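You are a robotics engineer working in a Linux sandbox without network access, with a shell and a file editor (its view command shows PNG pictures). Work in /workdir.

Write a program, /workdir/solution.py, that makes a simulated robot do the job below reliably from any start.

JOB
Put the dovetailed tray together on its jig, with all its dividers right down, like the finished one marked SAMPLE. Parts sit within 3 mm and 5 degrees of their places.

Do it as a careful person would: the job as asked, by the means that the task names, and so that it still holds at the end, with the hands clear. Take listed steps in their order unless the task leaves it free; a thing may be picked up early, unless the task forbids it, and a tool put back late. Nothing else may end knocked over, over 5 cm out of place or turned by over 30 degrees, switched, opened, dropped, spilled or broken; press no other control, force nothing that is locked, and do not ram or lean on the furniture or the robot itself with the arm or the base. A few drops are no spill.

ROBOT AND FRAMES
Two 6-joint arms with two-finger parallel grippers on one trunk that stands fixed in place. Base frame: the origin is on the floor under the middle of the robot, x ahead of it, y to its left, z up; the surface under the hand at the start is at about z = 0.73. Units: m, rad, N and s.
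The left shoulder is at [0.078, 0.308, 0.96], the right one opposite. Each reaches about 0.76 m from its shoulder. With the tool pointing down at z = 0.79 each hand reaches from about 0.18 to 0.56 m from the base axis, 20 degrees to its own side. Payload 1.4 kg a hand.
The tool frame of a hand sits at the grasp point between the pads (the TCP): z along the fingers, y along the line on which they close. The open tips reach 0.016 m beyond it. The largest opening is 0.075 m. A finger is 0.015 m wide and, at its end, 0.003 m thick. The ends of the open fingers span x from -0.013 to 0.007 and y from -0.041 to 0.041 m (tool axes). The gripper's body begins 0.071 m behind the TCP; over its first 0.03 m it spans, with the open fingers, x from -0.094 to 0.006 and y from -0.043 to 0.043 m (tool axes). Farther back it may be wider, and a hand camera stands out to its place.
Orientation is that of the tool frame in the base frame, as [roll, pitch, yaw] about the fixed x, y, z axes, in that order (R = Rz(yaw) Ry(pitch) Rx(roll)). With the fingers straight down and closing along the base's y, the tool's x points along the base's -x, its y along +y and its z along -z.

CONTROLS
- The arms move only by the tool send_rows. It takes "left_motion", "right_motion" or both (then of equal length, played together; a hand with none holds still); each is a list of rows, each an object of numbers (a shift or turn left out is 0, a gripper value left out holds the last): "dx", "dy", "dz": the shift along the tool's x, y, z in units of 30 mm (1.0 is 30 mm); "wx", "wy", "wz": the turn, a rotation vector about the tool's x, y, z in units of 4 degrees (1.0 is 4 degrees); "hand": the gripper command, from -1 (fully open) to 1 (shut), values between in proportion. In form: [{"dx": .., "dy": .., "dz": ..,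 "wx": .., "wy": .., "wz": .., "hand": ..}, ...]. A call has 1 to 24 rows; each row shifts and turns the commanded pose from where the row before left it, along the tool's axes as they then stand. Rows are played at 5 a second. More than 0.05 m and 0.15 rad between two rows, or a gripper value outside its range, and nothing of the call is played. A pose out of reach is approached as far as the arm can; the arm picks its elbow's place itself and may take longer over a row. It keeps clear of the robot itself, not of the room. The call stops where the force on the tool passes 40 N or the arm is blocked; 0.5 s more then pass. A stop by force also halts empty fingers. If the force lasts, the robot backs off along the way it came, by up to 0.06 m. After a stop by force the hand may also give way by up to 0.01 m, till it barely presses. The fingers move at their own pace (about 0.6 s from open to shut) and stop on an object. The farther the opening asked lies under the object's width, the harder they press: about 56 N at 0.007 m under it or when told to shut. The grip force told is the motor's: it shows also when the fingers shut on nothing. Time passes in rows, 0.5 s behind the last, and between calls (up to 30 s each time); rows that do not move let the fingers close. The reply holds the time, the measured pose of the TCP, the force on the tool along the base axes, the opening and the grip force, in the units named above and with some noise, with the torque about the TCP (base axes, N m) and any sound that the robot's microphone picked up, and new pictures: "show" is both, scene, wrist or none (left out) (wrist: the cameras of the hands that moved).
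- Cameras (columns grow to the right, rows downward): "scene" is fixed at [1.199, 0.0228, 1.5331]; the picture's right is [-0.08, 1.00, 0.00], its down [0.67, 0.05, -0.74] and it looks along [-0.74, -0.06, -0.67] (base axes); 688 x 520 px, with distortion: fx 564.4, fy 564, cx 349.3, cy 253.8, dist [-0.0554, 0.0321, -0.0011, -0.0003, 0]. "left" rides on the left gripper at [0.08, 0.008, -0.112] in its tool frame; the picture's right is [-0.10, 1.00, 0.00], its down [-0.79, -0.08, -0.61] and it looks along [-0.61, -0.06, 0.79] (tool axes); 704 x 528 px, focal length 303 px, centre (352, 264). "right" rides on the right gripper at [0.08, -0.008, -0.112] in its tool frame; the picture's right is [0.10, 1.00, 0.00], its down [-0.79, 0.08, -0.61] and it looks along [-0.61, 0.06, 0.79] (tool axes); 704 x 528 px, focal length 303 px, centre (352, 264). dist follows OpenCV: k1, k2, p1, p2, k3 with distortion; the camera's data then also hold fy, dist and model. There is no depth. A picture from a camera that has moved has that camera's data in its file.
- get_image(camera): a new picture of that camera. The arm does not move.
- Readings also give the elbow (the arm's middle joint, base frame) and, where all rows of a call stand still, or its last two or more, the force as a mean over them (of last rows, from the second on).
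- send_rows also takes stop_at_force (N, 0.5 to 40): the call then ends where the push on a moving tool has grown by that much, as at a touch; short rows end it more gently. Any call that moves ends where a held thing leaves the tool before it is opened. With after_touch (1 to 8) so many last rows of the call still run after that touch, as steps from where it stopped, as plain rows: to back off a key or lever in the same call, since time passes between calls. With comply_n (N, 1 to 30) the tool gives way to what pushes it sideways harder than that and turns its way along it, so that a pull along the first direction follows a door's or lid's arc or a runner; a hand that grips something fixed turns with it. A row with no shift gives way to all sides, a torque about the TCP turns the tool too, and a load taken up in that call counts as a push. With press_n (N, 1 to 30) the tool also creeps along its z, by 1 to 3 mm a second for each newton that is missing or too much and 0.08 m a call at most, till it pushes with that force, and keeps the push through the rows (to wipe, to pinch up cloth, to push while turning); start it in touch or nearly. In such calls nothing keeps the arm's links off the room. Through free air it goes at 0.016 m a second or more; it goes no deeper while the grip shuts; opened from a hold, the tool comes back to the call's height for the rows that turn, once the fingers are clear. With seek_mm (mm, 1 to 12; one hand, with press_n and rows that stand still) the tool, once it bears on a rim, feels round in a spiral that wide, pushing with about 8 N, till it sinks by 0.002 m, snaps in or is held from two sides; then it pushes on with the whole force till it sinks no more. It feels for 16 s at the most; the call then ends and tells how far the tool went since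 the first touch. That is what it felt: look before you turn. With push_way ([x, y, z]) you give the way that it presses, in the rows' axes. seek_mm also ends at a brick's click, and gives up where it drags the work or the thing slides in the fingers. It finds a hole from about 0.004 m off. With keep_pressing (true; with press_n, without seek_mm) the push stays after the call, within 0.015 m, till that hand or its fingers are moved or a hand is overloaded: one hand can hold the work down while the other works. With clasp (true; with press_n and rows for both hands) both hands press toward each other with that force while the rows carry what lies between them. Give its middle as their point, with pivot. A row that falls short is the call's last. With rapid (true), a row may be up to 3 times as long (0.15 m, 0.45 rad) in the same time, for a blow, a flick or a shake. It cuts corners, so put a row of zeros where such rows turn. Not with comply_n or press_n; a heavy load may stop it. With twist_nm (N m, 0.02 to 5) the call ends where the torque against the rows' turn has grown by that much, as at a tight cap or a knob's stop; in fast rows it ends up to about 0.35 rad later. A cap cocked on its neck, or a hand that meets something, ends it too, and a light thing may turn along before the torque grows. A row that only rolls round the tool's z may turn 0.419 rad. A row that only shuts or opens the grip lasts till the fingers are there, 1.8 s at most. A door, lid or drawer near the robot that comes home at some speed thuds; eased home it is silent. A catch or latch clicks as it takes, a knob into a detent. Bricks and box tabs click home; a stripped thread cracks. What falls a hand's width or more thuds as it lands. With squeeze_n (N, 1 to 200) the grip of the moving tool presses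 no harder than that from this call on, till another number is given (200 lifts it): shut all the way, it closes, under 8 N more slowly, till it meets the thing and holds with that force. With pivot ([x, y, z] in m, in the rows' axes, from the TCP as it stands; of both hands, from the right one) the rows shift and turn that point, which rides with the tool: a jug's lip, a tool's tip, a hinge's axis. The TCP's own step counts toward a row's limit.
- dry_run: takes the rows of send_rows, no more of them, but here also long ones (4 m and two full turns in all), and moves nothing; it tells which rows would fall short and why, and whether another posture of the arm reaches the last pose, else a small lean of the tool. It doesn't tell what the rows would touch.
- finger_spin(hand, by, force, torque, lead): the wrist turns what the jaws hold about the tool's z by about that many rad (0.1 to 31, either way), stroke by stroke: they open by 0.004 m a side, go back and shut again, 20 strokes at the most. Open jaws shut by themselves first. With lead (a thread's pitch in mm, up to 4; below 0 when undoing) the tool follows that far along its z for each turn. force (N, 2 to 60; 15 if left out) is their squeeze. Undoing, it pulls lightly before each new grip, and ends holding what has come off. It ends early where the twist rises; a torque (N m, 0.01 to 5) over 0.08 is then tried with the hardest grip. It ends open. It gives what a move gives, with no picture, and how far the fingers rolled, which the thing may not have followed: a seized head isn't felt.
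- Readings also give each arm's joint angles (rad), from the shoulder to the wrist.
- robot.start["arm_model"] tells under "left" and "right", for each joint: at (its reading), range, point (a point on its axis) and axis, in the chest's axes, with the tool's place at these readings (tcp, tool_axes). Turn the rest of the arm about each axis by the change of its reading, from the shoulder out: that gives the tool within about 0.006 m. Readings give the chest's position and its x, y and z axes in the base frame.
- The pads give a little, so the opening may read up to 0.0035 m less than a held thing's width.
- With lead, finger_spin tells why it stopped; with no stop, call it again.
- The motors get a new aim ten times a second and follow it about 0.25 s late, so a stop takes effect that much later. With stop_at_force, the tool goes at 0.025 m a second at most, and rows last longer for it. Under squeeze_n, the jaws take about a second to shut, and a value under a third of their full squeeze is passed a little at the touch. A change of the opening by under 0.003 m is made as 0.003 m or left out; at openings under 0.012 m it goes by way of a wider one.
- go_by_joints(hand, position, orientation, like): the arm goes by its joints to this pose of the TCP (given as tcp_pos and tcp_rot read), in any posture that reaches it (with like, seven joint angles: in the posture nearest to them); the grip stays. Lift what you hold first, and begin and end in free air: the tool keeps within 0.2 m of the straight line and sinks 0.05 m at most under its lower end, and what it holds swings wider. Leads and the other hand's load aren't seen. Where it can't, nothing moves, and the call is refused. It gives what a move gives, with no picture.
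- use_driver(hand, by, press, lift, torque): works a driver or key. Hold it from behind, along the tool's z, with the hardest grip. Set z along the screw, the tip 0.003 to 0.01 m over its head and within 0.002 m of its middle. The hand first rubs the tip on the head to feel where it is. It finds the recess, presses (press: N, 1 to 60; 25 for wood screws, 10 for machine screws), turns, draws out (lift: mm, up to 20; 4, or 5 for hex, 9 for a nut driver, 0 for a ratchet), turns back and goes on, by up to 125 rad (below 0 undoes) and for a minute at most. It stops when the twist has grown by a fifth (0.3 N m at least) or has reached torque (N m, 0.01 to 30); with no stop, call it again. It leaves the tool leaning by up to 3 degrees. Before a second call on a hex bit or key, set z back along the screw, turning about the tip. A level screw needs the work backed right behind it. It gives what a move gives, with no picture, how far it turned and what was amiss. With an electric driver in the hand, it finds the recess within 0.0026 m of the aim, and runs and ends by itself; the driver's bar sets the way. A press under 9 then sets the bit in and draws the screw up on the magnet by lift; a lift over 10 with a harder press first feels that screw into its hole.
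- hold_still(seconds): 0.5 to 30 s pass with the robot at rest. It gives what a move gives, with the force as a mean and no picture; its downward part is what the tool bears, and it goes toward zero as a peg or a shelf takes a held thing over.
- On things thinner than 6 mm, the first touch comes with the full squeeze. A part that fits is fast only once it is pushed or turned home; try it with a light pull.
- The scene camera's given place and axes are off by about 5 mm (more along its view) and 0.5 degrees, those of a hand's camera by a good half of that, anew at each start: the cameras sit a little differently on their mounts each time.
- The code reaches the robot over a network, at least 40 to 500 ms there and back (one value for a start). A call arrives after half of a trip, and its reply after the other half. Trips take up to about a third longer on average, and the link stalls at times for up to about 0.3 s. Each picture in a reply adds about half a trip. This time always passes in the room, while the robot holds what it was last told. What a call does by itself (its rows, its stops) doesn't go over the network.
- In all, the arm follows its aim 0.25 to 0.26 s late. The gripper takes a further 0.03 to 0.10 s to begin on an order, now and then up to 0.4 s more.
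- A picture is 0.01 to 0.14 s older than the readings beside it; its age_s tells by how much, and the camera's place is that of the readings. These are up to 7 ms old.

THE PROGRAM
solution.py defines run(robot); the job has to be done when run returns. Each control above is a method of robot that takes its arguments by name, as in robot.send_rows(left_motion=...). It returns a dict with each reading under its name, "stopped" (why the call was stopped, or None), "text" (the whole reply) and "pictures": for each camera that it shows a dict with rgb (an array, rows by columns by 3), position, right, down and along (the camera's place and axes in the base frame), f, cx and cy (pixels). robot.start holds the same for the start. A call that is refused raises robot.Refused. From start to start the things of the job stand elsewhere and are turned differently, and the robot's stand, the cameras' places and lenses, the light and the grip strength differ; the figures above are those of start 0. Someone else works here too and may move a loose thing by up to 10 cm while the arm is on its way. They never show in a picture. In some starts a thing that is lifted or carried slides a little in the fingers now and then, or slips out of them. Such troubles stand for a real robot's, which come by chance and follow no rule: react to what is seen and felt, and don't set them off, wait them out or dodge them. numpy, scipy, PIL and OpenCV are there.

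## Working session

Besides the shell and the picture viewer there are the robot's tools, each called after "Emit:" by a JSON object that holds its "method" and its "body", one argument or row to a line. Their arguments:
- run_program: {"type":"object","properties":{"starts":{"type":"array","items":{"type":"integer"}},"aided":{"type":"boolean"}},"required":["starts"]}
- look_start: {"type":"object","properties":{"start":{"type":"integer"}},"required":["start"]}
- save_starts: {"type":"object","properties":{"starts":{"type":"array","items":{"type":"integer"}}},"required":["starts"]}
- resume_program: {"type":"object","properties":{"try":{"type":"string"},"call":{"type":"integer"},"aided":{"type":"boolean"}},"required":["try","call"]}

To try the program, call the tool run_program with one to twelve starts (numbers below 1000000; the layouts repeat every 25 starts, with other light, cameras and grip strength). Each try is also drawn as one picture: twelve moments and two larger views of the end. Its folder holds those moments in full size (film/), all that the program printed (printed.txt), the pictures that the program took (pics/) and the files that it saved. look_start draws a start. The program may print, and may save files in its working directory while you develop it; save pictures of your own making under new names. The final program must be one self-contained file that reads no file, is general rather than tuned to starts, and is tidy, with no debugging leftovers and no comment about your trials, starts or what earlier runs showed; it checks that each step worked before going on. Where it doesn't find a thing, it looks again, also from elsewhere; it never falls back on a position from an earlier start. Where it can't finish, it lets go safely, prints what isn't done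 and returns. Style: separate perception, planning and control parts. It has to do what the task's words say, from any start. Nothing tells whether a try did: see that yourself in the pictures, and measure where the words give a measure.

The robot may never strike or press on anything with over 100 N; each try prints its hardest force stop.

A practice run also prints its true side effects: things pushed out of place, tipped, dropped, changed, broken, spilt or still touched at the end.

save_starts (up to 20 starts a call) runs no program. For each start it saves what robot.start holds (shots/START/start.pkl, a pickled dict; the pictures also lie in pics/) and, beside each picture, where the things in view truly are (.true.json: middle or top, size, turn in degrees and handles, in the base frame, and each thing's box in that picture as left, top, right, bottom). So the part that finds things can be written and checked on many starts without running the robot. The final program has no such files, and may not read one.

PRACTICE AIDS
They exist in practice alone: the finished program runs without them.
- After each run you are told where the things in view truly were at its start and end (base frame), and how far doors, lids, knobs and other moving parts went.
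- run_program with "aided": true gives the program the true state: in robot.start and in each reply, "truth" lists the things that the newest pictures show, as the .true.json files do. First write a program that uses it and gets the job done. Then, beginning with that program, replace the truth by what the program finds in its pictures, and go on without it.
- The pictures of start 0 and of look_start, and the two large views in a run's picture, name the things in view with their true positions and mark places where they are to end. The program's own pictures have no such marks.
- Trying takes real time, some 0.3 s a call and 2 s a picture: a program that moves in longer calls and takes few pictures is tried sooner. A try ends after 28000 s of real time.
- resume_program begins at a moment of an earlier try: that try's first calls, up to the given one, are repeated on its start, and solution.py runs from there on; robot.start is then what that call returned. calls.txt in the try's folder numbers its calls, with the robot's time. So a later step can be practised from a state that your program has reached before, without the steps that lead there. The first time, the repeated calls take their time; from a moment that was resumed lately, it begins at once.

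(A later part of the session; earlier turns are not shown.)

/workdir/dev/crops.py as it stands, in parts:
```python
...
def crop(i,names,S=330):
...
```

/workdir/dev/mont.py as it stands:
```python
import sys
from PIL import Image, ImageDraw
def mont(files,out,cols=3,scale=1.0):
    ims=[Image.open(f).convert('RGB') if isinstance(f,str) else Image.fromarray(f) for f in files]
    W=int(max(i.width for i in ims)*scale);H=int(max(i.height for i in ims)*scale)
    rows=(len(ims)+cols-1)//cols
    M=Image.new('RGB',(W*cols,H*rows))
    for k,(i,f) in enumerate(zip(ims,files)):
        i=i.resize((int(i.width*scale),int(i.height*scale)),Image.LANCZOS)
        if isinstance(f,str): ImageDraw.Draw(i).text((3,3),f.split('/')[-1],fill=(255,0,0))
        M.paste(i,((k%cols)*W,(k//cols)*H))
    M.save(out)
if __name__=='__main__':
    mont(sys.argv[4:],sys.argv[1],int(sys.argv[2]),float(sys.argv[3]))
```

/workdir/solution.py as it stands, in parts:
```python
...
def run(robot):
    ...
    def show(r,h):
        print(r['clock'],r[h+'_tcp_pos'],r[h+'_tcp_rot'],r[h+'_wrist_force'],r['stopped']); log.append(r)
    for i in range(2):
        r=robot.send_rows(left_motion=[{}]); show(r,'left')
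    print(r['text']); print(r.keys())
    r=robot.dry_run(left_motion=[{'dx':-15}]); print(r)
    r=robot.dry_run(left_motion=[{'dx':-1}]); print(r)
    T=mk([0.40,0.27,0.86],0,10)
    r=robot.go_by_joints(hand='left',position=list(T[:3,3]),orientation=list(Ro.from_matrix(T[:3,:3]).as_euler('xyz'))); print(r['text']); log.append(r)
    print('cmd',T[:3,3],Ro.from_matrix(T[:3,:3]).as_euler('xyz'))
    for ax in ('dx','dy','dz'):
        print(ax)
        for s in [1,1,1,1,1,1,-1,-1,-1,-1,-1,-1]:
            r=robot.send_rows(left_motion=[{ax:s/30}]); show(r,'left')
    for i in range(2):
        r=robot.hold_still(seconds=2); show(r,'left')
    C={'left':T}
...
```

View /workdir/pics/a.png

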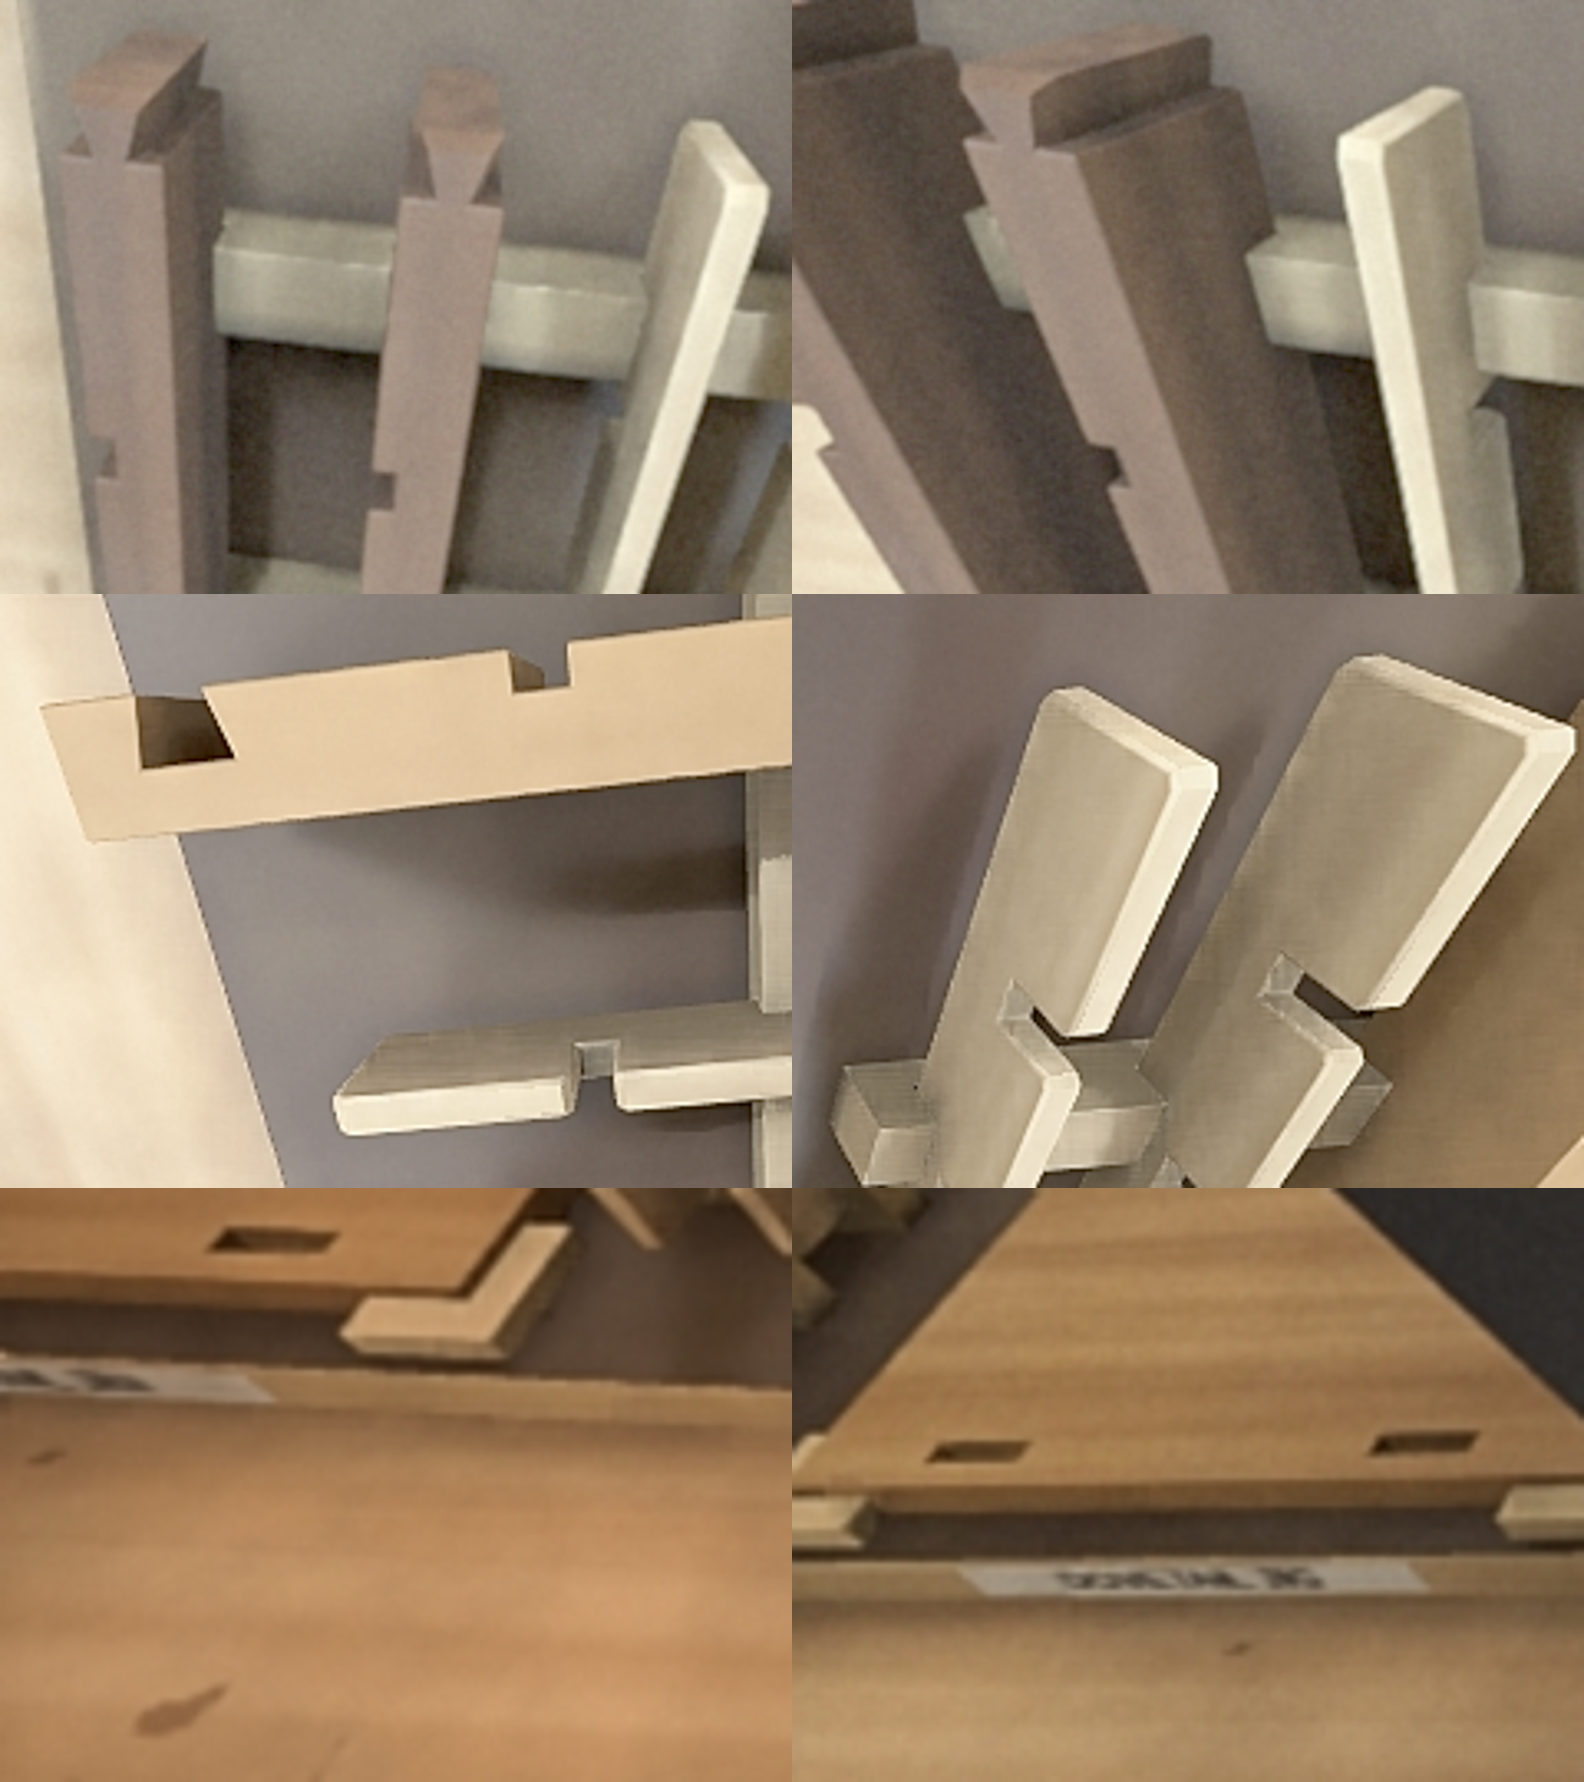

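```bash
mkdir -p /workdir/src; cd /workdir; cat > src/a_geom.py <<'E'
import itertools
import math

import cv2
import numpy as np
from scipy.spatial import ConvexHull
from scipy.spatial.transform import Rotation

MM = 0.001
DEG = math.pi / 180


# ============================================================================
# Rigid transforms
# ============================================================================

def skew(v):
    return np.array([[0.0, -v[2], v[1]], [v[2], 0.0, -v[0]], [-v[1], v[0], 0.0]])


def turn(rotvec):
    """Rotation matrix of a rotation vector."""
    return cv2.Rodrigues(np.asarray(rotvec, float))[0]


def rotvec(rotation):
    return Rotation.from_matrix(rotation).as_rotvec()


def pose(position=(0, 0, 0), rotation=None):
    out = np.eye(4)
    out[:3, 3] = position
    if rotation is not None:
        out[:3, :3] = rotation
    return out


def shift(x=0.0, y=0.0, z=0.0):
    return pose((x, y, z))


def spin(x=0.0, y=0.0, z=0.0):
    return pose(rotation=turn((x, y, z)))


def inverse(t):
    return pose(-t[:3, :3].T @ t[:3, 3], t[:3, :3].T)


def apply(t, points):
    return np.asarray(points) @ t[:3, :3].T + t[:3, 3]


def nudge(step):
    """Pose of a six-vector: shift, then rotation vector."""
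    return pose(step[:3], turn(step[3:]))


def offset(a, b):
    """Six-vector that leads from pose a to pose b, in the axes of a."""
    d = inverse(a) @ b
    return np.r_[d[:3, 3], rotvec(d[:3, :3])]


def blend(a, b, share):
    return a @ nudge(offset(a, b) * share)
E
cat > dev/vis0.py <<'E'
import sys; sys.path.insert(0,'/workdir/src')
from a_geom import *
TABLE,BOARD,PLY,OAK,WALNUT,BIRCH,ROBOT=range(7)
ALBEDO=np.array([[215,180,135],[85,72,70],[170,140,95],[195,150,95],[105,72,58],[200,185,145],[60,62,66]],float)
class Shape:
    def __init__(s,pieces,material,spacing=0.003):
        s.material=material
        planes=[];pts=[];dirs=[];s.verts=[]
        for pc in pieces:
            pc=np.asarray(pc,float);h=ConvexHull(pc);s.verts.append(pc)
            eq=h.equations
            _,first=np.unique(np.round(eq,5)+0.0,axis=0,return_index=True)
            planes.append(eq[first])
            for f,nb in enumerate(h.neighbors):
                for k,g in enumerate(nb):
                    if g>f and eq[f,:3]@eq[g,:3]<0.995:
                        a,b=pc[np.delete(h.simplices[f],k)]
                        L=np.linalg.norm(b-a)
                        if L<0.0025: continue
                        n=max(1,int(L/spacing))
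                        t=(np.arange(n)+.5)/n
                        pts.append(a+np.outer(t,b-a));dirs.append(np.tile((b-a)/L,(n,1)))
        K=max(map(len,planes))
        s.planes=np.array([np.vstack([p]+[p[:1]]*(K-len(p))) for p in planes]).astype(np.float32)
        s.points=np.vstack(pts);s.dirs=np.vstack(dirs)
        v=np.vstack(s.verts);s.low=v.min(0);s.high=v.max(0)
    def cast(s,o,d):
        dist=np.full(len(d),np.inf);nor=np.zeros((len(d),3))
        with np.errstate(all='ignore'):
            a=(s.low-o)/d;b=(s.high-o)/d
            near=np.minimum(a,b).max(1);far=np.maximum(a,b).min(1)
            idx=np.flatnonzero((near<=far)&(far>0))
            if not len(idx): return dist,nor
            P,K,_=s.planes.shape
            n=s.planes[...,:3]
            den=(d[idx].astype(np.float32)@n.reshape(-1,3).T).reshape(-1,P,K)
            t=-(n@o.astype(np.float32)+s.planes[...,3])/den
            enter=np.where(den<0,t,-np.inf);leave=np.where(den>=0,t,np.inf).min(2)
            tin=enter.max(2);tin[(tin>leave)|(tin<=0)]=np.inf
            p=tin.argmin(1);r=np.arange(len(idx))
            dist[idx]=tin[r,p];nor[idx]=n[p,enter[r,p].argmax(1)]
        return dist,nor
def box(x0,x1,y0,y1,z0,z1): return list(itertools.product((x0,x1),(y0,y1),(z0,z1)))
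def prism(xy,z0,z1): return [(x,y,z) for x,y in xy for z in (z0,z1)]
class Cam:
    def __init__(s,p):
        s.pose=pose(p['position'],Rotation.from_matrix(np.column_stack([p['right'],p['down'],p['along']])).as_matrix())
        s.f=np.array([p['f'],p.get('fy',p['f'])]);s.c=np.array([p['cx'],p['cy']])-0.5
        s.rgb=np.asarray(p['rgb'])
        if np.any(p.get('dist',0)):
            K=np.array([[s.f[0],0,s.c[0]],[0,s.f[1],s.c[1]],[0,0,1]])
            s.rgb=cv2.undistort(s.rgb,K,np.asarray(p['dist'],float))
        s.img=cv2.GaussianBlur(s.rgb.astype(np.float32),(0,0),0.6)
        s.mask=np.ones(s.rgb.shape[:2],bool)
    def project(s,pc): return pc[...,:2]/pc[...,2:]*s.f+s.c
    def rays(s,uv): return np.column_stack([(uv-s.c)/s.f,np.ones(len(uv))])
def cast(cam,bodies,uv):
    d=cam.rays(uv);dist=np.full(len(d),np.inf);nor=np.zeros((len(d),3));who=np.full(len(d),-1)
    for i,(sh,T) in enumerate(bodies):
        X=inverse(T)@cam.pose
        t,n=sh.cast(X[:3,3],d@X[:3,:3].T)
        m=t<dist;dist[m]=t[m];nor[m]=n[m]@T[:3,:3].T;who[m]=i
    return dist,nor,who
def colour(bodies,nor,who):
    mat=np.array([b[0].material for b in bodies]+[TABLE])[who]
    up=np.where(who<0,1,nor[:,2])
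    mat=np.where((mat==BOARD)&(up<.5),PLY,mat)
    return ALBEDO[mat]*(0.62+0.38*np.clip(up,0,1))[:,None]
def edges(cam,bodies,gap=1.0):
    B=[];I=[];PC=[];DC=[]
    for i,(sh,T) in enumerate(bodies):
        X=inverse(cam.pose)@T
        PC.append(apply(X,sh.points));DC.append(sh.dirs@X[:3,:3].T);B.append(np.full(len(sh.points),i));I.append(np.arange(len(sh.points)))
    B,I,PC,DC=map(np.concatenate,(B,I,PC,DC))
    m=PC[:,2]>0.02;B,I,PC,DC=B[m],I[m],PC[m],DC[m]
    uv=cam.project(PC);H,W=cam.mask.shape
    m=(uv[:,0]>5)&(uv[:,0]<W-6)&(uv[:,1]>5)&(uv[:,1]<H-6)
    m[m]=cam.mask[uv[m,1].astype(int),uv[m,0].astype(int)]
    B,I,PC,DC,uv=B[m],I[m],PC[m],DC[m],uv[m]
    tg=cam.project(PC+DC*1e-4)-uv;tg/=np.linalg.norm(tg,axis=1)[:,None]+1e-12
    m=cast(cam,bodies,uv)[0]>PC[:,2]-0.0005
    B,I,PC,uv,tg=B[m],I[m],PC[m],uv[m],tg[m]
    nr=np.column_stack([-tg[:,1],tg[:,0]])
    a=cast(cam,bodies,uv-0.3*nr);b=cast(cam,bodies,uv+0.3*nr)
    ca=colour(bodies,*a[1:]);cb=colour(bodies,*b[1:])
    with np.errstate(all='ignore'):
        m=(a[2]!=b[2])|((a[1]*b[1]).sum(1)<0.9)|(np.abs(a[0]-b[0])>0.004)
    m&=((a[2]==B)|(b[2]==B))
    B,I,PC,uv,nr,ca,cb=[x[m] for x in (B,I,PC,uv,nr,ca,cb)]
    a=[x[m] for x in a];b=[x[m] for x in b]
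    a2=cast(cam,bodies,uv-2.5*nr);b2=cast(cam,bodies,uv+2.5*nr)
    clean=(a2[2]==a[2])&(b2[2]==b[2])&((a2[1]-a[1])**2).sum(1).__lt__(0.05)&((b2[1]-b[1])**2).sum(1).__lt__(0.05)
    return dict(B=B,I=I,PC=PC,uv=uv,nr=nr,con=cb-ca,clean=clean)
def match(cam,E,R):
    uv,nr=E['uv'],E['nr'];tg=np.column_stack([nr[:,1],-nr[:,0]])
    s=np.arange(-R-1.5,R+1.51,0.5)
    prof=0
    for k in (-1.5,0,1.5):
        xy=(uv[:,None]+s[None,:,None]*nr[:,None]+k*tg[:,None]).astype(np.float32)
        prof=prof+cv2.remap(cam.img,xy[...,0],xy[...,1],cv2.INTER_CUBIC,borderMode=cv2.BORDER_REPLICATE)/3
    g=prof[:,2:]-prof[:,:-2];s=s[1:-1]
    con=E['con'];cn=np.linalg.norm(con,axis=1)
    mag=np.linalg.norm(g,axis=2)
    sc=np.where((cn>45)[:,None],(g*(con/(cn[:,None]+1e-9))[:,None]).sum(2),mag)
    mid=sc[:,1:-1];pk=(mid>sc[:,:-2])&(mid>=sc[:,2:])&(mid>5)
    w=np.where(pk,np.sqrt(np.abs(mid))*np.exp(-0.5*(s[1:-1]/(0.7*R))**2),0)
    k=w.argmax(1);r=np.arange(len(k));ok=w[r,k]>0
    y0,y1,y2=sc[r,k],sc[r,k+1],sc[r,k+2]
    off=s[k+1]+0.25*(y0-y2)/np.minimum(y0-2*y1+y2,-1e-6)
    return np.where(ok,off,0),np.where(ok,y1,0)
def jac_cam(cam,PC,nr):
    gp=np.column_stack([nr*cam.f/PC[:,2:],-(nr*cam.f*PC[:,:2]).sum(1)/PC[:,2]**2])
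    return -np.hstack([gp,np.cross(PC,gp)])
def fit_cam(cam,bodies,Rs=(8,5,3,2,2)):
    for R in Rs:
        E=edges(cam,bodies);off,st=match(cam,E,R)
        J=jac_cam(cam,E['PC'],E['nr']);w0=np.minimum(st/25,1)*np.where(E['clean'],1,0.2);x=np.zeros(6)
        for it in range(6):
            r=off-J@x;w=w0/(1+(r/(R/5))**2)
            x=np.linalg.solve((J.T*w)@J+np.eye(6)*100,(J.T*w)@off)
        cam.pose=cam.pose@nudge(x)
    r=off-J@x;m=E['clean']
    return ((np.abs(r[m])<0.7)&(st[m]>0)).mean(),np.median(np.abs(r[m&(st>0)])),m.sum()
def coarse(cam,bodies,pivot,span=7*DEG,n=4000,seed=0):
    E=edges(cam,bodies);cn=np.linalg.norm(E['con'],axis=1);idx=np.flatnonzero((cn>50)&E['clean'])
    rng=np.random.default_rng(seed);idx=rng.permutation(idx)[:400]
    PC=E['PC'][idx];nr=E['nr'][idx]*np.sign(E['con'][idx].sum(1))[:,None]
    bins=(np.round(np.arctan2(nr[:,1],nr[:,0])/(2*np.pi)*12).astype(int))%12
    g=np.log(cv2.GaussianBlur(cam.img.mean(2),(0,0),1.2)+15)
    gx=cv2.Sobel(g,cv2.CV_32F,1,0)/8;gy=cv2.Sobel(g,cv2.CV_32F,0,1)/8;mag=np.hypot(gx,gy)+1e-6
    maps=[]
    for b in range(12):
        c=np.clip((gx*np.cos(b*np.pi/6)+gy*np.sin(b*np.pi/6))/mag,0,1)**8*np.clip(mag/0.04-0.3,0,1)*cam.mask
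        maps.append(c.astype(np.float32))
    H,W=g.shape
    def score(X,M):
        R=Rotation.from_rotvec(X[:,3:]).as_matrix()
        p=np.einsum('hni,hij->hnj',PC[None]-pivot-X[:,None,:3],R)+pivot
        uv=cam.project(p);u=np.clip(uv[...,0],0,W-1).round().astype(int);v=np.clip(uv[...,1],0,H-1).round().astype(int)
        return M[bins[None],v,u].mean(1)
    X=np.hstack([rng.normal(0,0.004,(n,3)),rng.uniform(-span,span,(n,3))]);sig=np.r_[[0.004]*3,[1*DEG]*3]
    for blur in (7,5,4,3,2,1.5):
        M=np.array([cv2.GaussianBlur(cv2.dilate(m,np.ones((int(blur)|1,)*2)),(0,0),blur*.6) for m in maps])
        sc=score(X,M);top=X[np.argsort(-sc)[:30]]
        X=np.vstack([top,np.repeat(top,40,0)+rng.normal(size=(1200,6))*sig]);sig=sig*0.75
    x=top[0];cam.pose=cam.pose@pose(pivot)@nudge(x)@pose(-pivot)
    return sc.max()
def draw(cam,bodies,s=2,crop=None):
    E=edges(cam,bodies)
    im=cv2.resize((255*(cam.rgb/255.)**0.7).astype('uint8'),None,fx=s,fy=s,interpolation=cv2.INTER_CUBIC)
    for (u,v),c in zip(E['uv'],E['clean']): cv2.circle(im,(int(((u+.5)*s-.5)*8),int(((v+.5)*s-.5)*8)),8,(0,255,0) if c else (255,0,0),-1,cv2.LINE_AA,3)
    if crop: im=im[crop[1]*s:crop[3]*s,crop[0]*s:crop[2]*s]
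    return im
def handmask(hand):
    m=np.ones((528,704),np.uint8)
    poly=np.array([(130,370),(150,335),(235,255),(268,215),(290,215),(292,395),(355,395),(355,350),(440,350),(425,200),(450,200),(520,285),(620,365),(560,470),(520,528),(180,528),(190,430)])
    if hand=='right': poly[:,0]=704-poly[:,0]-60;poly=np.array([(100,372),(150,310),(225,250),(262,208),(280,212),(268,355),(345,355),(345,395),(410,395),(410,225),(440,222),(480,290),(560,370),(510,440),(500,528),(190,528),(140,450)])
    cv2.fillPoly(m,[poly.astype(np.int32)],0);return m.astype(bool)
E
cat > dev/cad0.py <<'E'
from vis0 import *
P0=dict(mx=71,my=75,mw=9,ml=29,bh=8,bg=0.5,bw=12,bl=25,
 s_g1=20,s_g2=60,s_gw=7,s_gd=4,s_sx=104,s_n=7,s_w=12,s_d=7.5,
 e_sh=63.5,e_n=5.5,e_w=11,e_g=22,e_gw=7,e_gd=4,e_tl=5,e_tn=1.5,e_tx=1,
 d_c=1,d_k=2,l_g1=20,l_g2=60,l_gw=7,l_gz=20,sd_g=22,sd_gw=7,sd_gz=20,
 rl=24,rlw=12,rl0=186,rl1=358,rr=36,rrw=12,rr0=-154,rr1=-378,rh=24,rs=1)
def S(pcs,mat,sp=0.003): return Shape([np.array(p,float)*MM for p in pcs],mat,sp)
def mirror(pcs): return pcs+[[(-x,y,z) for x,y,z in p] for p in pcs]
def side(p):
    g=p['s_gw']/2;d=7-p['s_gd'];sd=7-p['s_d'];sx=p['s_sx'];n=p['s_n']/2;w=p['s_w']/2
    pcs=[box(p['s_g1']+g,p['s_g2']-g,d,7,0,48),box(p['s_g2']+g,80,d,7,0,48),prism([(80,sd),(80,7),(sx-n,7),(sx-w,sd)],0,48),prism([(120,sd),(120,7),(sx+n,7),(sx+w,sd)],0,48),box(p['my']-14,p['my']+14,-4,4,-8,0)]
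    return S(mirror(pcs)+[box(-120,120,-7,sd,0,48),box(-80,80,sd,d,0,48),box(g-p['s_g1'],p['s_g1']-g,d,7,0,48)],OAK)
def end(p):
    g=p['e_gw']/2;d=7-p['e_gd'];sh=p['e_sh'];n=p['e_n']/2;w=p['e_w']/2;tl=p['e_tl'];tn=p['e_tn'];tx=p['e_tx']
    tail=prism([(sh,-n),(sh,n),(71,w),(71,-w)],tl,48-tl)+prism([(sh,tn-n),(sh,n-tn),(71-tx,w-tn),(71-tx,tn-w)],0,48)
    return S(mirror([box(p['e_g']+g,sh,d,7,0,48),tail])+[box(-sh,sh,-7,d,0,48),box(g-p['e_g'],p['e_g']-g,d,7,0,48)],WALNUT)
def tooth(x0,x1,z0,z1,c,k):
    o=[(x0+k,z0),(x1-k,z0),(x1,z0+k),(x1,z1-k),(x1-k,z1),(x0+k,z1),(x0,z1-k),(x0,z0+k)]
    i=[(x0+k+c/2,z0+c),(x1-k-c/2,z0+c),(x1-c,z0+k+c/2),(x1-c,z1-k-c/2),(x1-k-c/2,z1-c),(x0+k+c/2,z1-c),(x0+c,z1-k-c/2),(x0+c,z0+k+c/2)]
    return [(x,y,z) for x,z in o for y in (c-3,3-c)]+[(x,y,z) for x,z in i for y in (-3,3)]
def divider(L,slots,w,z0,z1,p):
    xs=[-L/2]+[s+e*w/2 for s in slots for e in (-1,1)]+[L/2]
    return S([tooth(a,b,0,40,p['d_c'],p['d_k']) for a,b in zip(xs[::2],xs[1::2])]+[box(-L/2+6,L/2-6,-3,3,z0,z1)],BIRCH)
def bottom(p):
    mx,my,w,l=p['mx'],p['my'],p['mw']/2,p['ml']/2
    return S(mirror([box(mx+w,84,-126,126,0,12),box(mx-w,mx+w,-126,-my-l,0,12),box(mx-w,mx+w,my+l,126,0,12),box(mx-w,mx+w,l-my,my-l,0,12)])+[box(w-mx,mx-w,-126,126,0,12)],OAK)
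def blocks(p):
    g,w,l,h=p['bg'],p['bw'],p['bl'],p['bh'];pcs=[]
    for s in (-1,1): pcs+=[box(84+g,84+g+w,s*(126-l),s*(126+g+w),0,h),box(84-l,84+g,s*(126+g),s*(126+g+w),0,h)]
    return S(mirror(pcs),BIRCH)
def rails(p,cx,x,w,y0,y1,slots):
    ys=[y0]+[y+e*(t+p['rs'])/2 for y,t in slots for e in (-1,1)]+[y1];pcs=[]
    for s in (-1,1):
        pcs+=[box(cx+s*x-w/2,cx+s*x+w/2,a,b,10,p['rh']) for a,b in zip(ys[::2],ys[1::2])]+[box(cx+s*x-w/2,cx+s*x+w/2,y0,y1,0,10)]
    return S(pcs,BIRCH)
MAKE=dict(side=side,end=end,bottom=bottom,blocks=blocks,
 long=lambda p:divider(201,[-p['l_g2'],-p['l_g1'],p['l_g1'],p['l_g2']],p['l_gw'],1,p['l_gz'],p),
 short=lambda p:divider(135,[-p['sd_g'],p['sd_g']],p['sd_gw'],p['sd_gz'],39,p),
 board=lambda p:S([box(-102,162,-390,390,-20,0)],BOARD,0.005),
 rl=lambda p:rails(p,30,p['rl'],p['rlw'],p['rl0'],p['rl1'],[(200,6),(244,6),(290,14),(340,14)]),
 rr=lambda p:rails(p,0,p['rr'],p['rrw'],p['rr1'],p['rr0'],[(-361,14),(-316,14),(-276,6),(-240,6),(-204,6),(-168,6)]))
PLACE=[('board',shift()),('bottom',shift()),('blocks',shift()),('rl',shift()),('rr',shift())]+[('side',shift(.03,y,.01)) for y in (.29,.34)]+[('long',shift(.03,y,.01)) for y in (.2,.244)]+[('short',shift(0,y,.01)) for y in (-.168,-.204,-.24,-.276)]+[('end',shift(0,y,.01)@spin(z=np.pi)) for y in (-.316,-.361)]
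def world(p,J):
    sh={k:f(p) for k,f in MAKE.items()}
    return [(sh[k],J@T) for k,T in PLACE]
E
cat > dev/fit0.py <<'E'
from cad0 import *
import pickle,time
from mont import mont
log=pickle.load(open('runs/004_start3/log.pkl','rb'))
J=shift(.48,.005,.75);bodies=world(P0,J);cams=[];ims=[]
for r in log[1:]:
    for h,p in r.get('pictures',{}).items():
        c=Cam(p);c.mask=handmask(h);T0=c.pose.copy();t=time.time()
        piv=apply(inverse(T0),np.array(r[h+'_tcp_pos'])-0.15*Rotation.from_euler('xyz',r[h+'_tcp_rot']).as_matrix()[:,2])
        s=coarse(c,bodies,piv);t1=time.time();q=fit_cam(c,bodies)
        print(h,round(s,2),np.round(q,2),(offset(T0,c.pose)*np.r_[[1000]*3,[1/DEG]*3]).round(1),round(t1-t,1),round(time.time()-t1,1))
        cams.append((h,c,r));ims.append(draw(c,bodies))
pickle.dump(cams,open('dev/cams0.pkl','wb'))
mont([ims[i] for i in (1,3,5,9)],'pics/a.png',2,0.7)
E
python3 dev/fit0.py
```

```text
left 0.65 [7.800e-01 2.200e-01 1.217e+03] [-5.4  2.8 -0.6 -0.6  0.8  1. ] 0.9 0.4
left 0.68 [8.000e-01 1.900e-01 1.118e+03] [-4.5  2.1 -0.7 -0.8  0.7  1. ] 0.7 0.3
left 0.61 [8.300e-01 1.700e-01 1.052e+03] [-3.   7.8  0.3  1.   0.5  0.7] 0.7 0.3
left 0.58 [7.600e-01 2.800e-01 1.036e+03] [-2.4  8.6  0.   1.5  0.4  0.7] 0.7 0.3
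left 0.62 [7.50e-01 2.10e-01 9.67e+02] [ 0.2 -2.  -0.2 -1.6 -0.6  0.2] 0.7 0.3
left 0.65 [7.30e-01 2.50e-01 1.38e+03] [-3.8  0.6 -0.1 -1.2  0.9  0.9] 0.7 0.4
left 0.71 [9.00e-01 1.60e-01 3.86e+02] [-3.1  6.8 -0.8  1.4  1.2  0.9] 0.6 0.1
left 0.72 [8.6e-01 1.2e-01 7.3e+02] [-6.2  1.8 -1.2 -0.5  0.6  1.3] 0.6 0.3
left 0.85 [8.70e-01 5.00e-02 1.61e+02] [ 2.9 11.6 -4.3  1.3  0.6  0.5] 0.3 0.0
right 0.66 [6.200e-01 3.100e-01 1.423e+03] [ 6.6  4.4 -3.3  2.6 -1.2 -1.6] 0.6 0.4
right 0.68 [6.700e-01 3.100e-01 1.363e+03] [ 4.2  2.8 -3.4  2.2 -1.5 -2. ] 0.6 0.4
right 0.53 [6.20e-01 3.40e-01 7.01e+02] [-3.9  7.4 -2.   2.4  1.9  0.7] 0.6 0.2
right 0.7 [7.20e-01 3.60e-01 7.57e+02] [ 4.4 -5.   0.7 -1.4 -2.  -2. ] 0.6 0.3
right 0.72 [7.20e-01 2.90e-01 1.53e+03] [ 1.2  1.4 -2.2  1.6 -2.  -2.3] 0.6 0.4
right 0.64 [7.10e-01 3.00e-01 1.77e+03] [-0.7  0.4 -3.5  1.8 -2.1 -2.1] 0.7 0.4
```

View /workdir/pics/a.png

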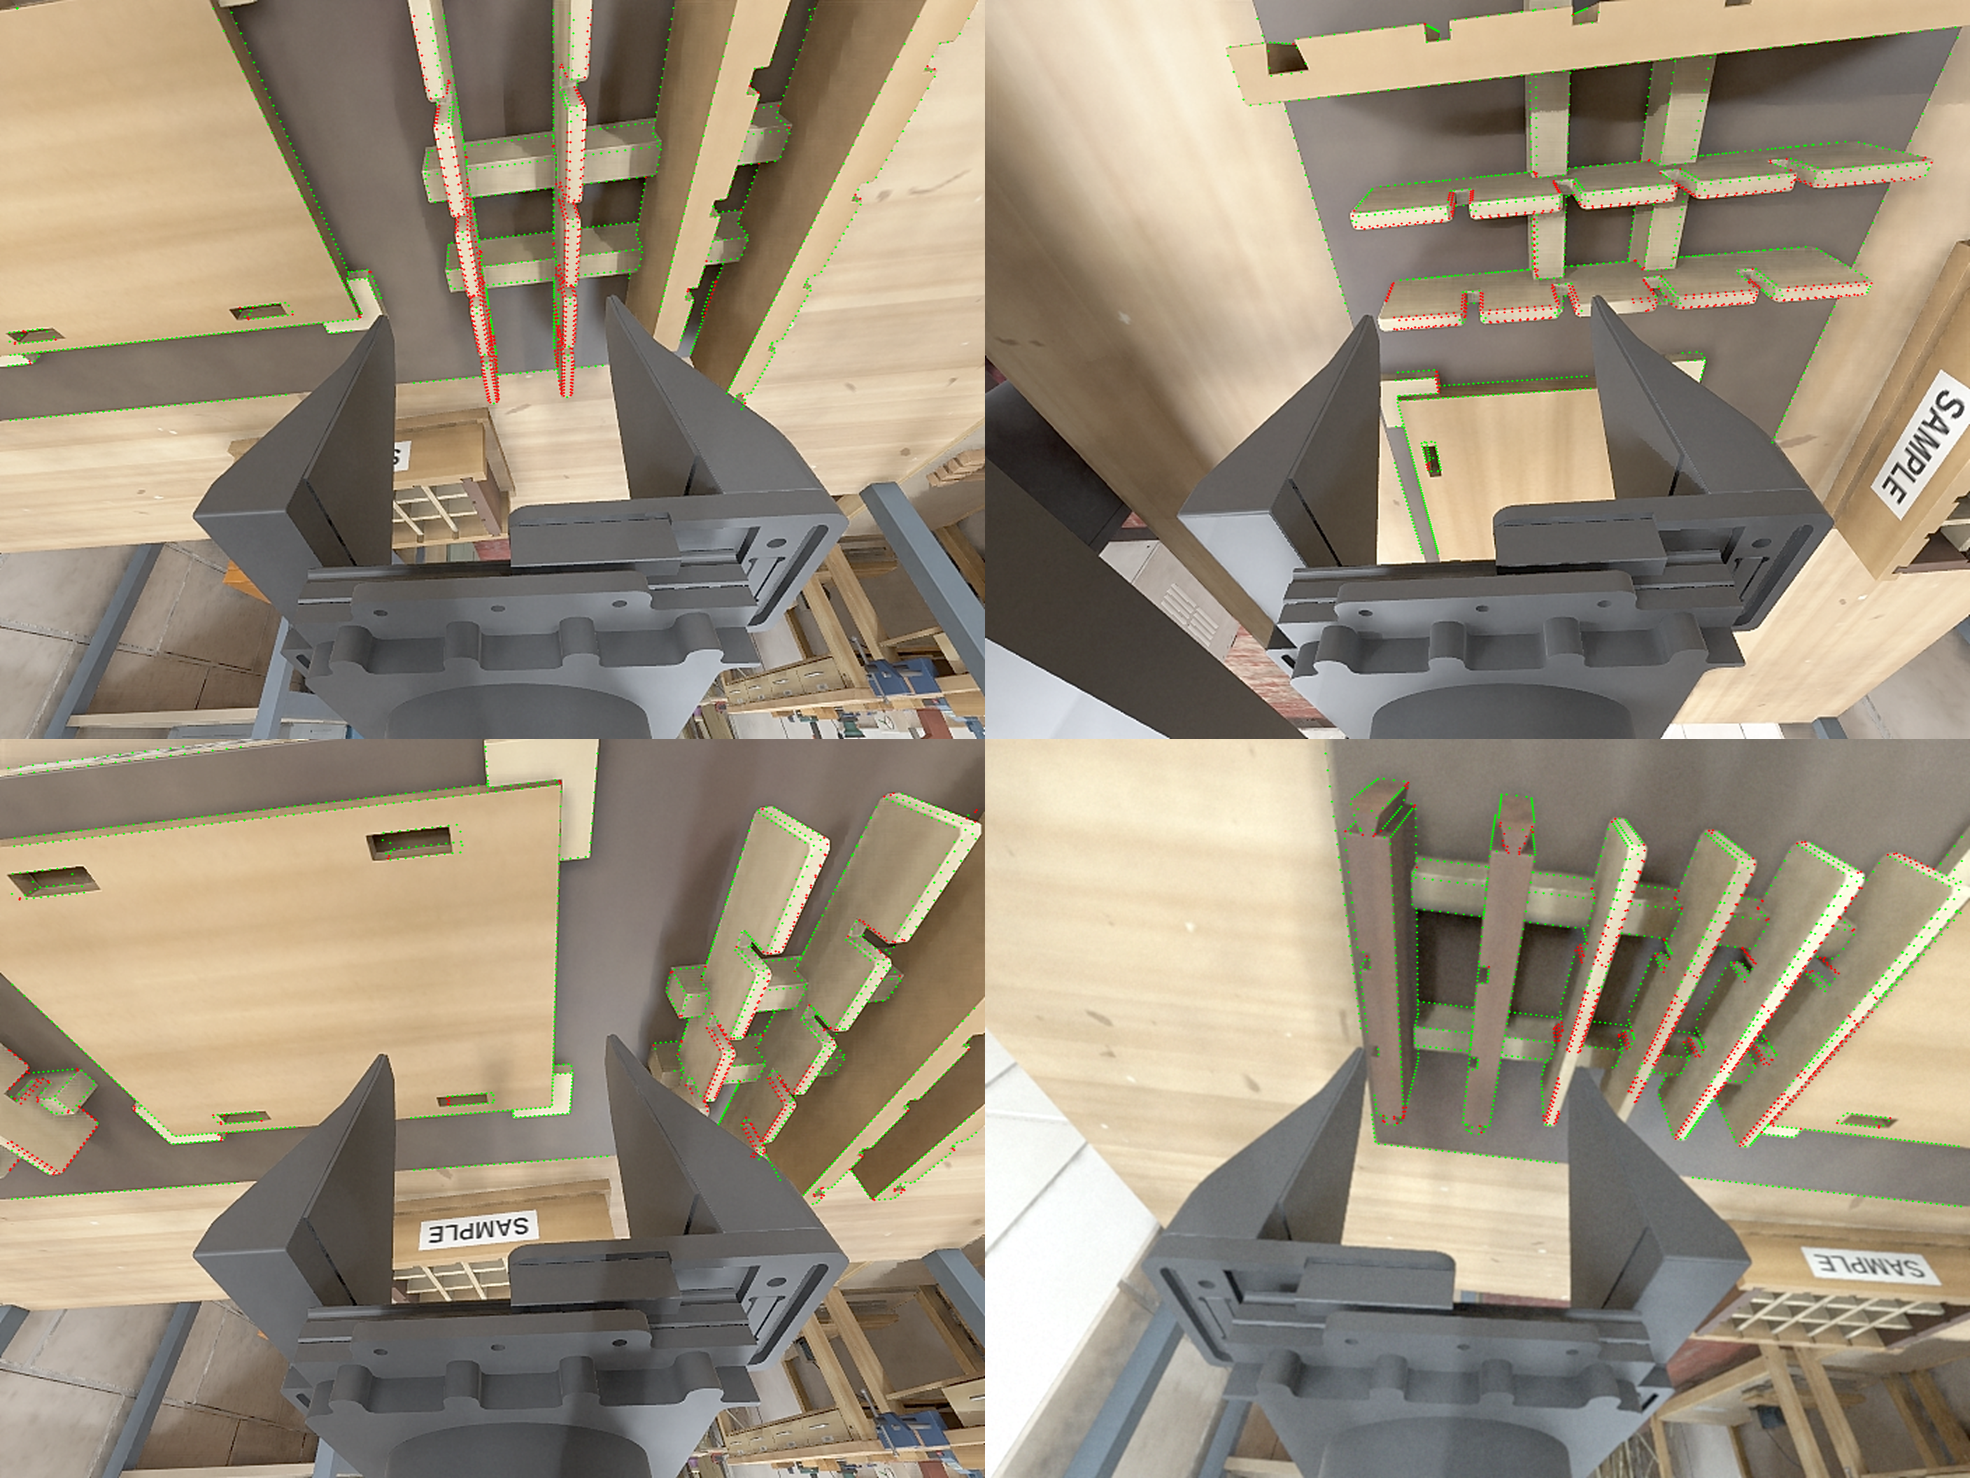

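```bash
cd /workdir; python3 - <<'E'
import re
s=open('dev/vis0.py').read()
s=s.replace("planes=[];pts=[];dirs=[];s.verts=[]","planes=[];pts=[];dirs=[];s.verts=[];ref=[];base=0")
s=s.replace("                        pts.append(a+np.outer","                        ia,ib=np.delete(h.simplices[f],k)+base;ref+=[(ia,ib,x) for x in t]\n                        pts.append(a+np.outer")
s=s.replace("        K=max(map(len,planes))","            base+=len(pc)\n        s.ref=np.array(ref)\n        K=max(map(len,planes))")
open('dev/vis0.py','w').write(s)
E
cat > dev/ba0.py <<'E'
from cad0 import *
import cad0,pickle,sys,json
from mont import mont
np.set_printoptions(suppress=True,linewidth=150)
def ba(cams,p,Rs,fixed=(),extra=lambda r,sh:None):
  keys=[k for k in p if k not in fixed]
  for R in Rs:
    sh={k:f(p) for k,f in MAKE.items()}
    S0=cad0.S;cad0.S=lambda pcs,*a:np.vstack(pcs)*MM
    D={}
    for n,f in MAKE.items():
        v0=f(p);ref=sh[n].ref;ia,ib,t=ref[:,0].astype(int),ref[:,1].astype(int),ref[:,2:]
        dv=np.stack([f({**p,k:p[k]+.01})-v0 for k in keys],-1)*100
        D[n]=dv[ia]*(1-t[...,None])+dv[ib]*t[...,None]
    cad0.S=S0
    rows=[];N=len(keys)+6*len(cams)+4
    for ci,(h,c,place) in enumerate(cams):
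        bodies=[(sh[k],T) for k,T in place]
        E=edges(c,bodies);off,st=match(c,E,R);Jc=jac_cam(c,E['PC'],E['nr'])
        Jp=np.zeros((len(off),N));o=len(keys)+6*ci;Jp[:,o:o+6]=Jc
        for b,(k,T) in enumerate(place):
            m=E['B']==b;g=-Jc[m,:3]@(inverse(c.pose)@T)[:3,:3]
            Jp[m,:len(keys)]=np.einsum('ni,nik->nk',g,D[k][E['I'][m]])
        Jp[:,-4]=(E['nr']*(E['uv']-c.c)).sum(1)/300
        Jp[:,-3]=np.sign(E['con'].sum(1))*(np.linalg.norm(E['con'],axis=1)>45)
        Jp[:,-2]=E['nr'][:,0];Jp[:,-1]=E['nr'][:,1]
        rows.append((Jp,off,np.minimum(st/25,1)*np.where(E['clean'],1,0.1)))
    Jm,off,w0=[np.concatenate(x) for x in zip(*rows)];x=np.zeros(N)
    for it in range(8):
        r=off-Jm@x;w=w0/(1+(r/(R/5))**2);A=(Jm.T*w)@Jm+np.eye(N)*0.3
        x=np.linalg.solve(A,(Jm.T*w)@off)
    for i,k in enumerate(keys): p[k]+=x[i]
    for ci,(h,c,_) in enumerate(cams): c.pose=c.pose@nudge(x[len(keys)+6*ci:][:6])
    print(R,np.median(np.abs(r[w0>.5])).round(3),x[-4:].round(2))
  sd=np.sqrt(np.diag(np.linalg.inv(A)))*0.3
  print(', '.join(f'{k}={p[k]:.2f}({sd[i]:.2f})' for i,k in enumerate(keys)))
if __name__=='__main__':
    cams=pickle.load(open('dev/cams0.pkl','rb'));J=shift(.48,.005,.75);p=dict(P0);p.update(my=72,mx=72,rlw=14,rrw=14,e_g=22)
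    place=[(k,J@T) for k,T in PLACE]
    ba([(h,c,place) for h,c,r in cams],p,(6,5,4,3,3,2,2,2))
    json.dump(p,open('dev/p0.json','w'));pickle.dump(cams,open('dev/cams1.pkl','wb'))
    b=world(p,J)
    mont([draw(cams[9][1],b,4,(240,20,480,200)),draw(cams[10][1],b,4,(40,0,280,180)),draw(cams[3][1],b,4,(160,0,400,180)),draw(cams[5][1],b,4,(464,20,704,200))],'pics/a.png',2)
E
python3 dev/ba0.py
```

```text
6 0.208 [ 0.12 -0.05  0.14 -0.09]
5 0.183 [ 0.1  -0.08  0.11 -0.01]
4 0.162 [-0.15 -0.08  0.07 -0.21]
3 0.158 [-0.27 -0.08  0.11 -0.31]
3 0.158 [-0.33 -0.08  0.11 -0.34]
2 0.151 [-0.41 -0.09  0.14 -0.4 ]
2 0.149 [-0.44 -0.09  0.14 -0.41]
2 0.149 [-0.44 -0.09  0.15 -0.42]
mx=70.96(0.01), my=70.01(0.02), mw=8.65(0.02), ml=30.97(0.05), bh=8.03(0.02), bg=0.82(0.02), bw=11.63(0.02), bl=25.39(0.02), s_g1=20.03(0.02), s_g2=60.09(0.02), s_gw=6.92(0.03), s_gd=4.12(0.02), s_sx=104.09(0.03), s_n=7.96(0.05), s_w=12.14(0.13), s_d=7.30(0.03), e_sh=63.66(0.03), e_n=6.45(0.17), e_w=10.82(0.07), e_g=21.55(0.03), e_gw=6.97(0.05), e_gd=4.13(0.04), e_tl=4.40(0.19), e_tn=1.19(0.06), e_tx=1.55(0.08), d_c=0.46(0.01), d_k=1.59(0.02), l_g1=19.97(0.02), l_g2=60.01(0.02), l_gw=6.68(0.03), l_gz=19.35(0.05), sd_g=21.47(0.02), sd_gw=6.75(0.04), sd_gz=20.71(0.05), rl=25.06(0.01), rlw=13.68(0.02), rl0=185.04(0.03), rl1=354.94(0.07), rr=37.04(0.01), rrw=13.85(0.02), rr0=-153.13(0.03), rr1=-376.20(0.06), rh=23.76(0.02), rs=1.27(0.03)
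```

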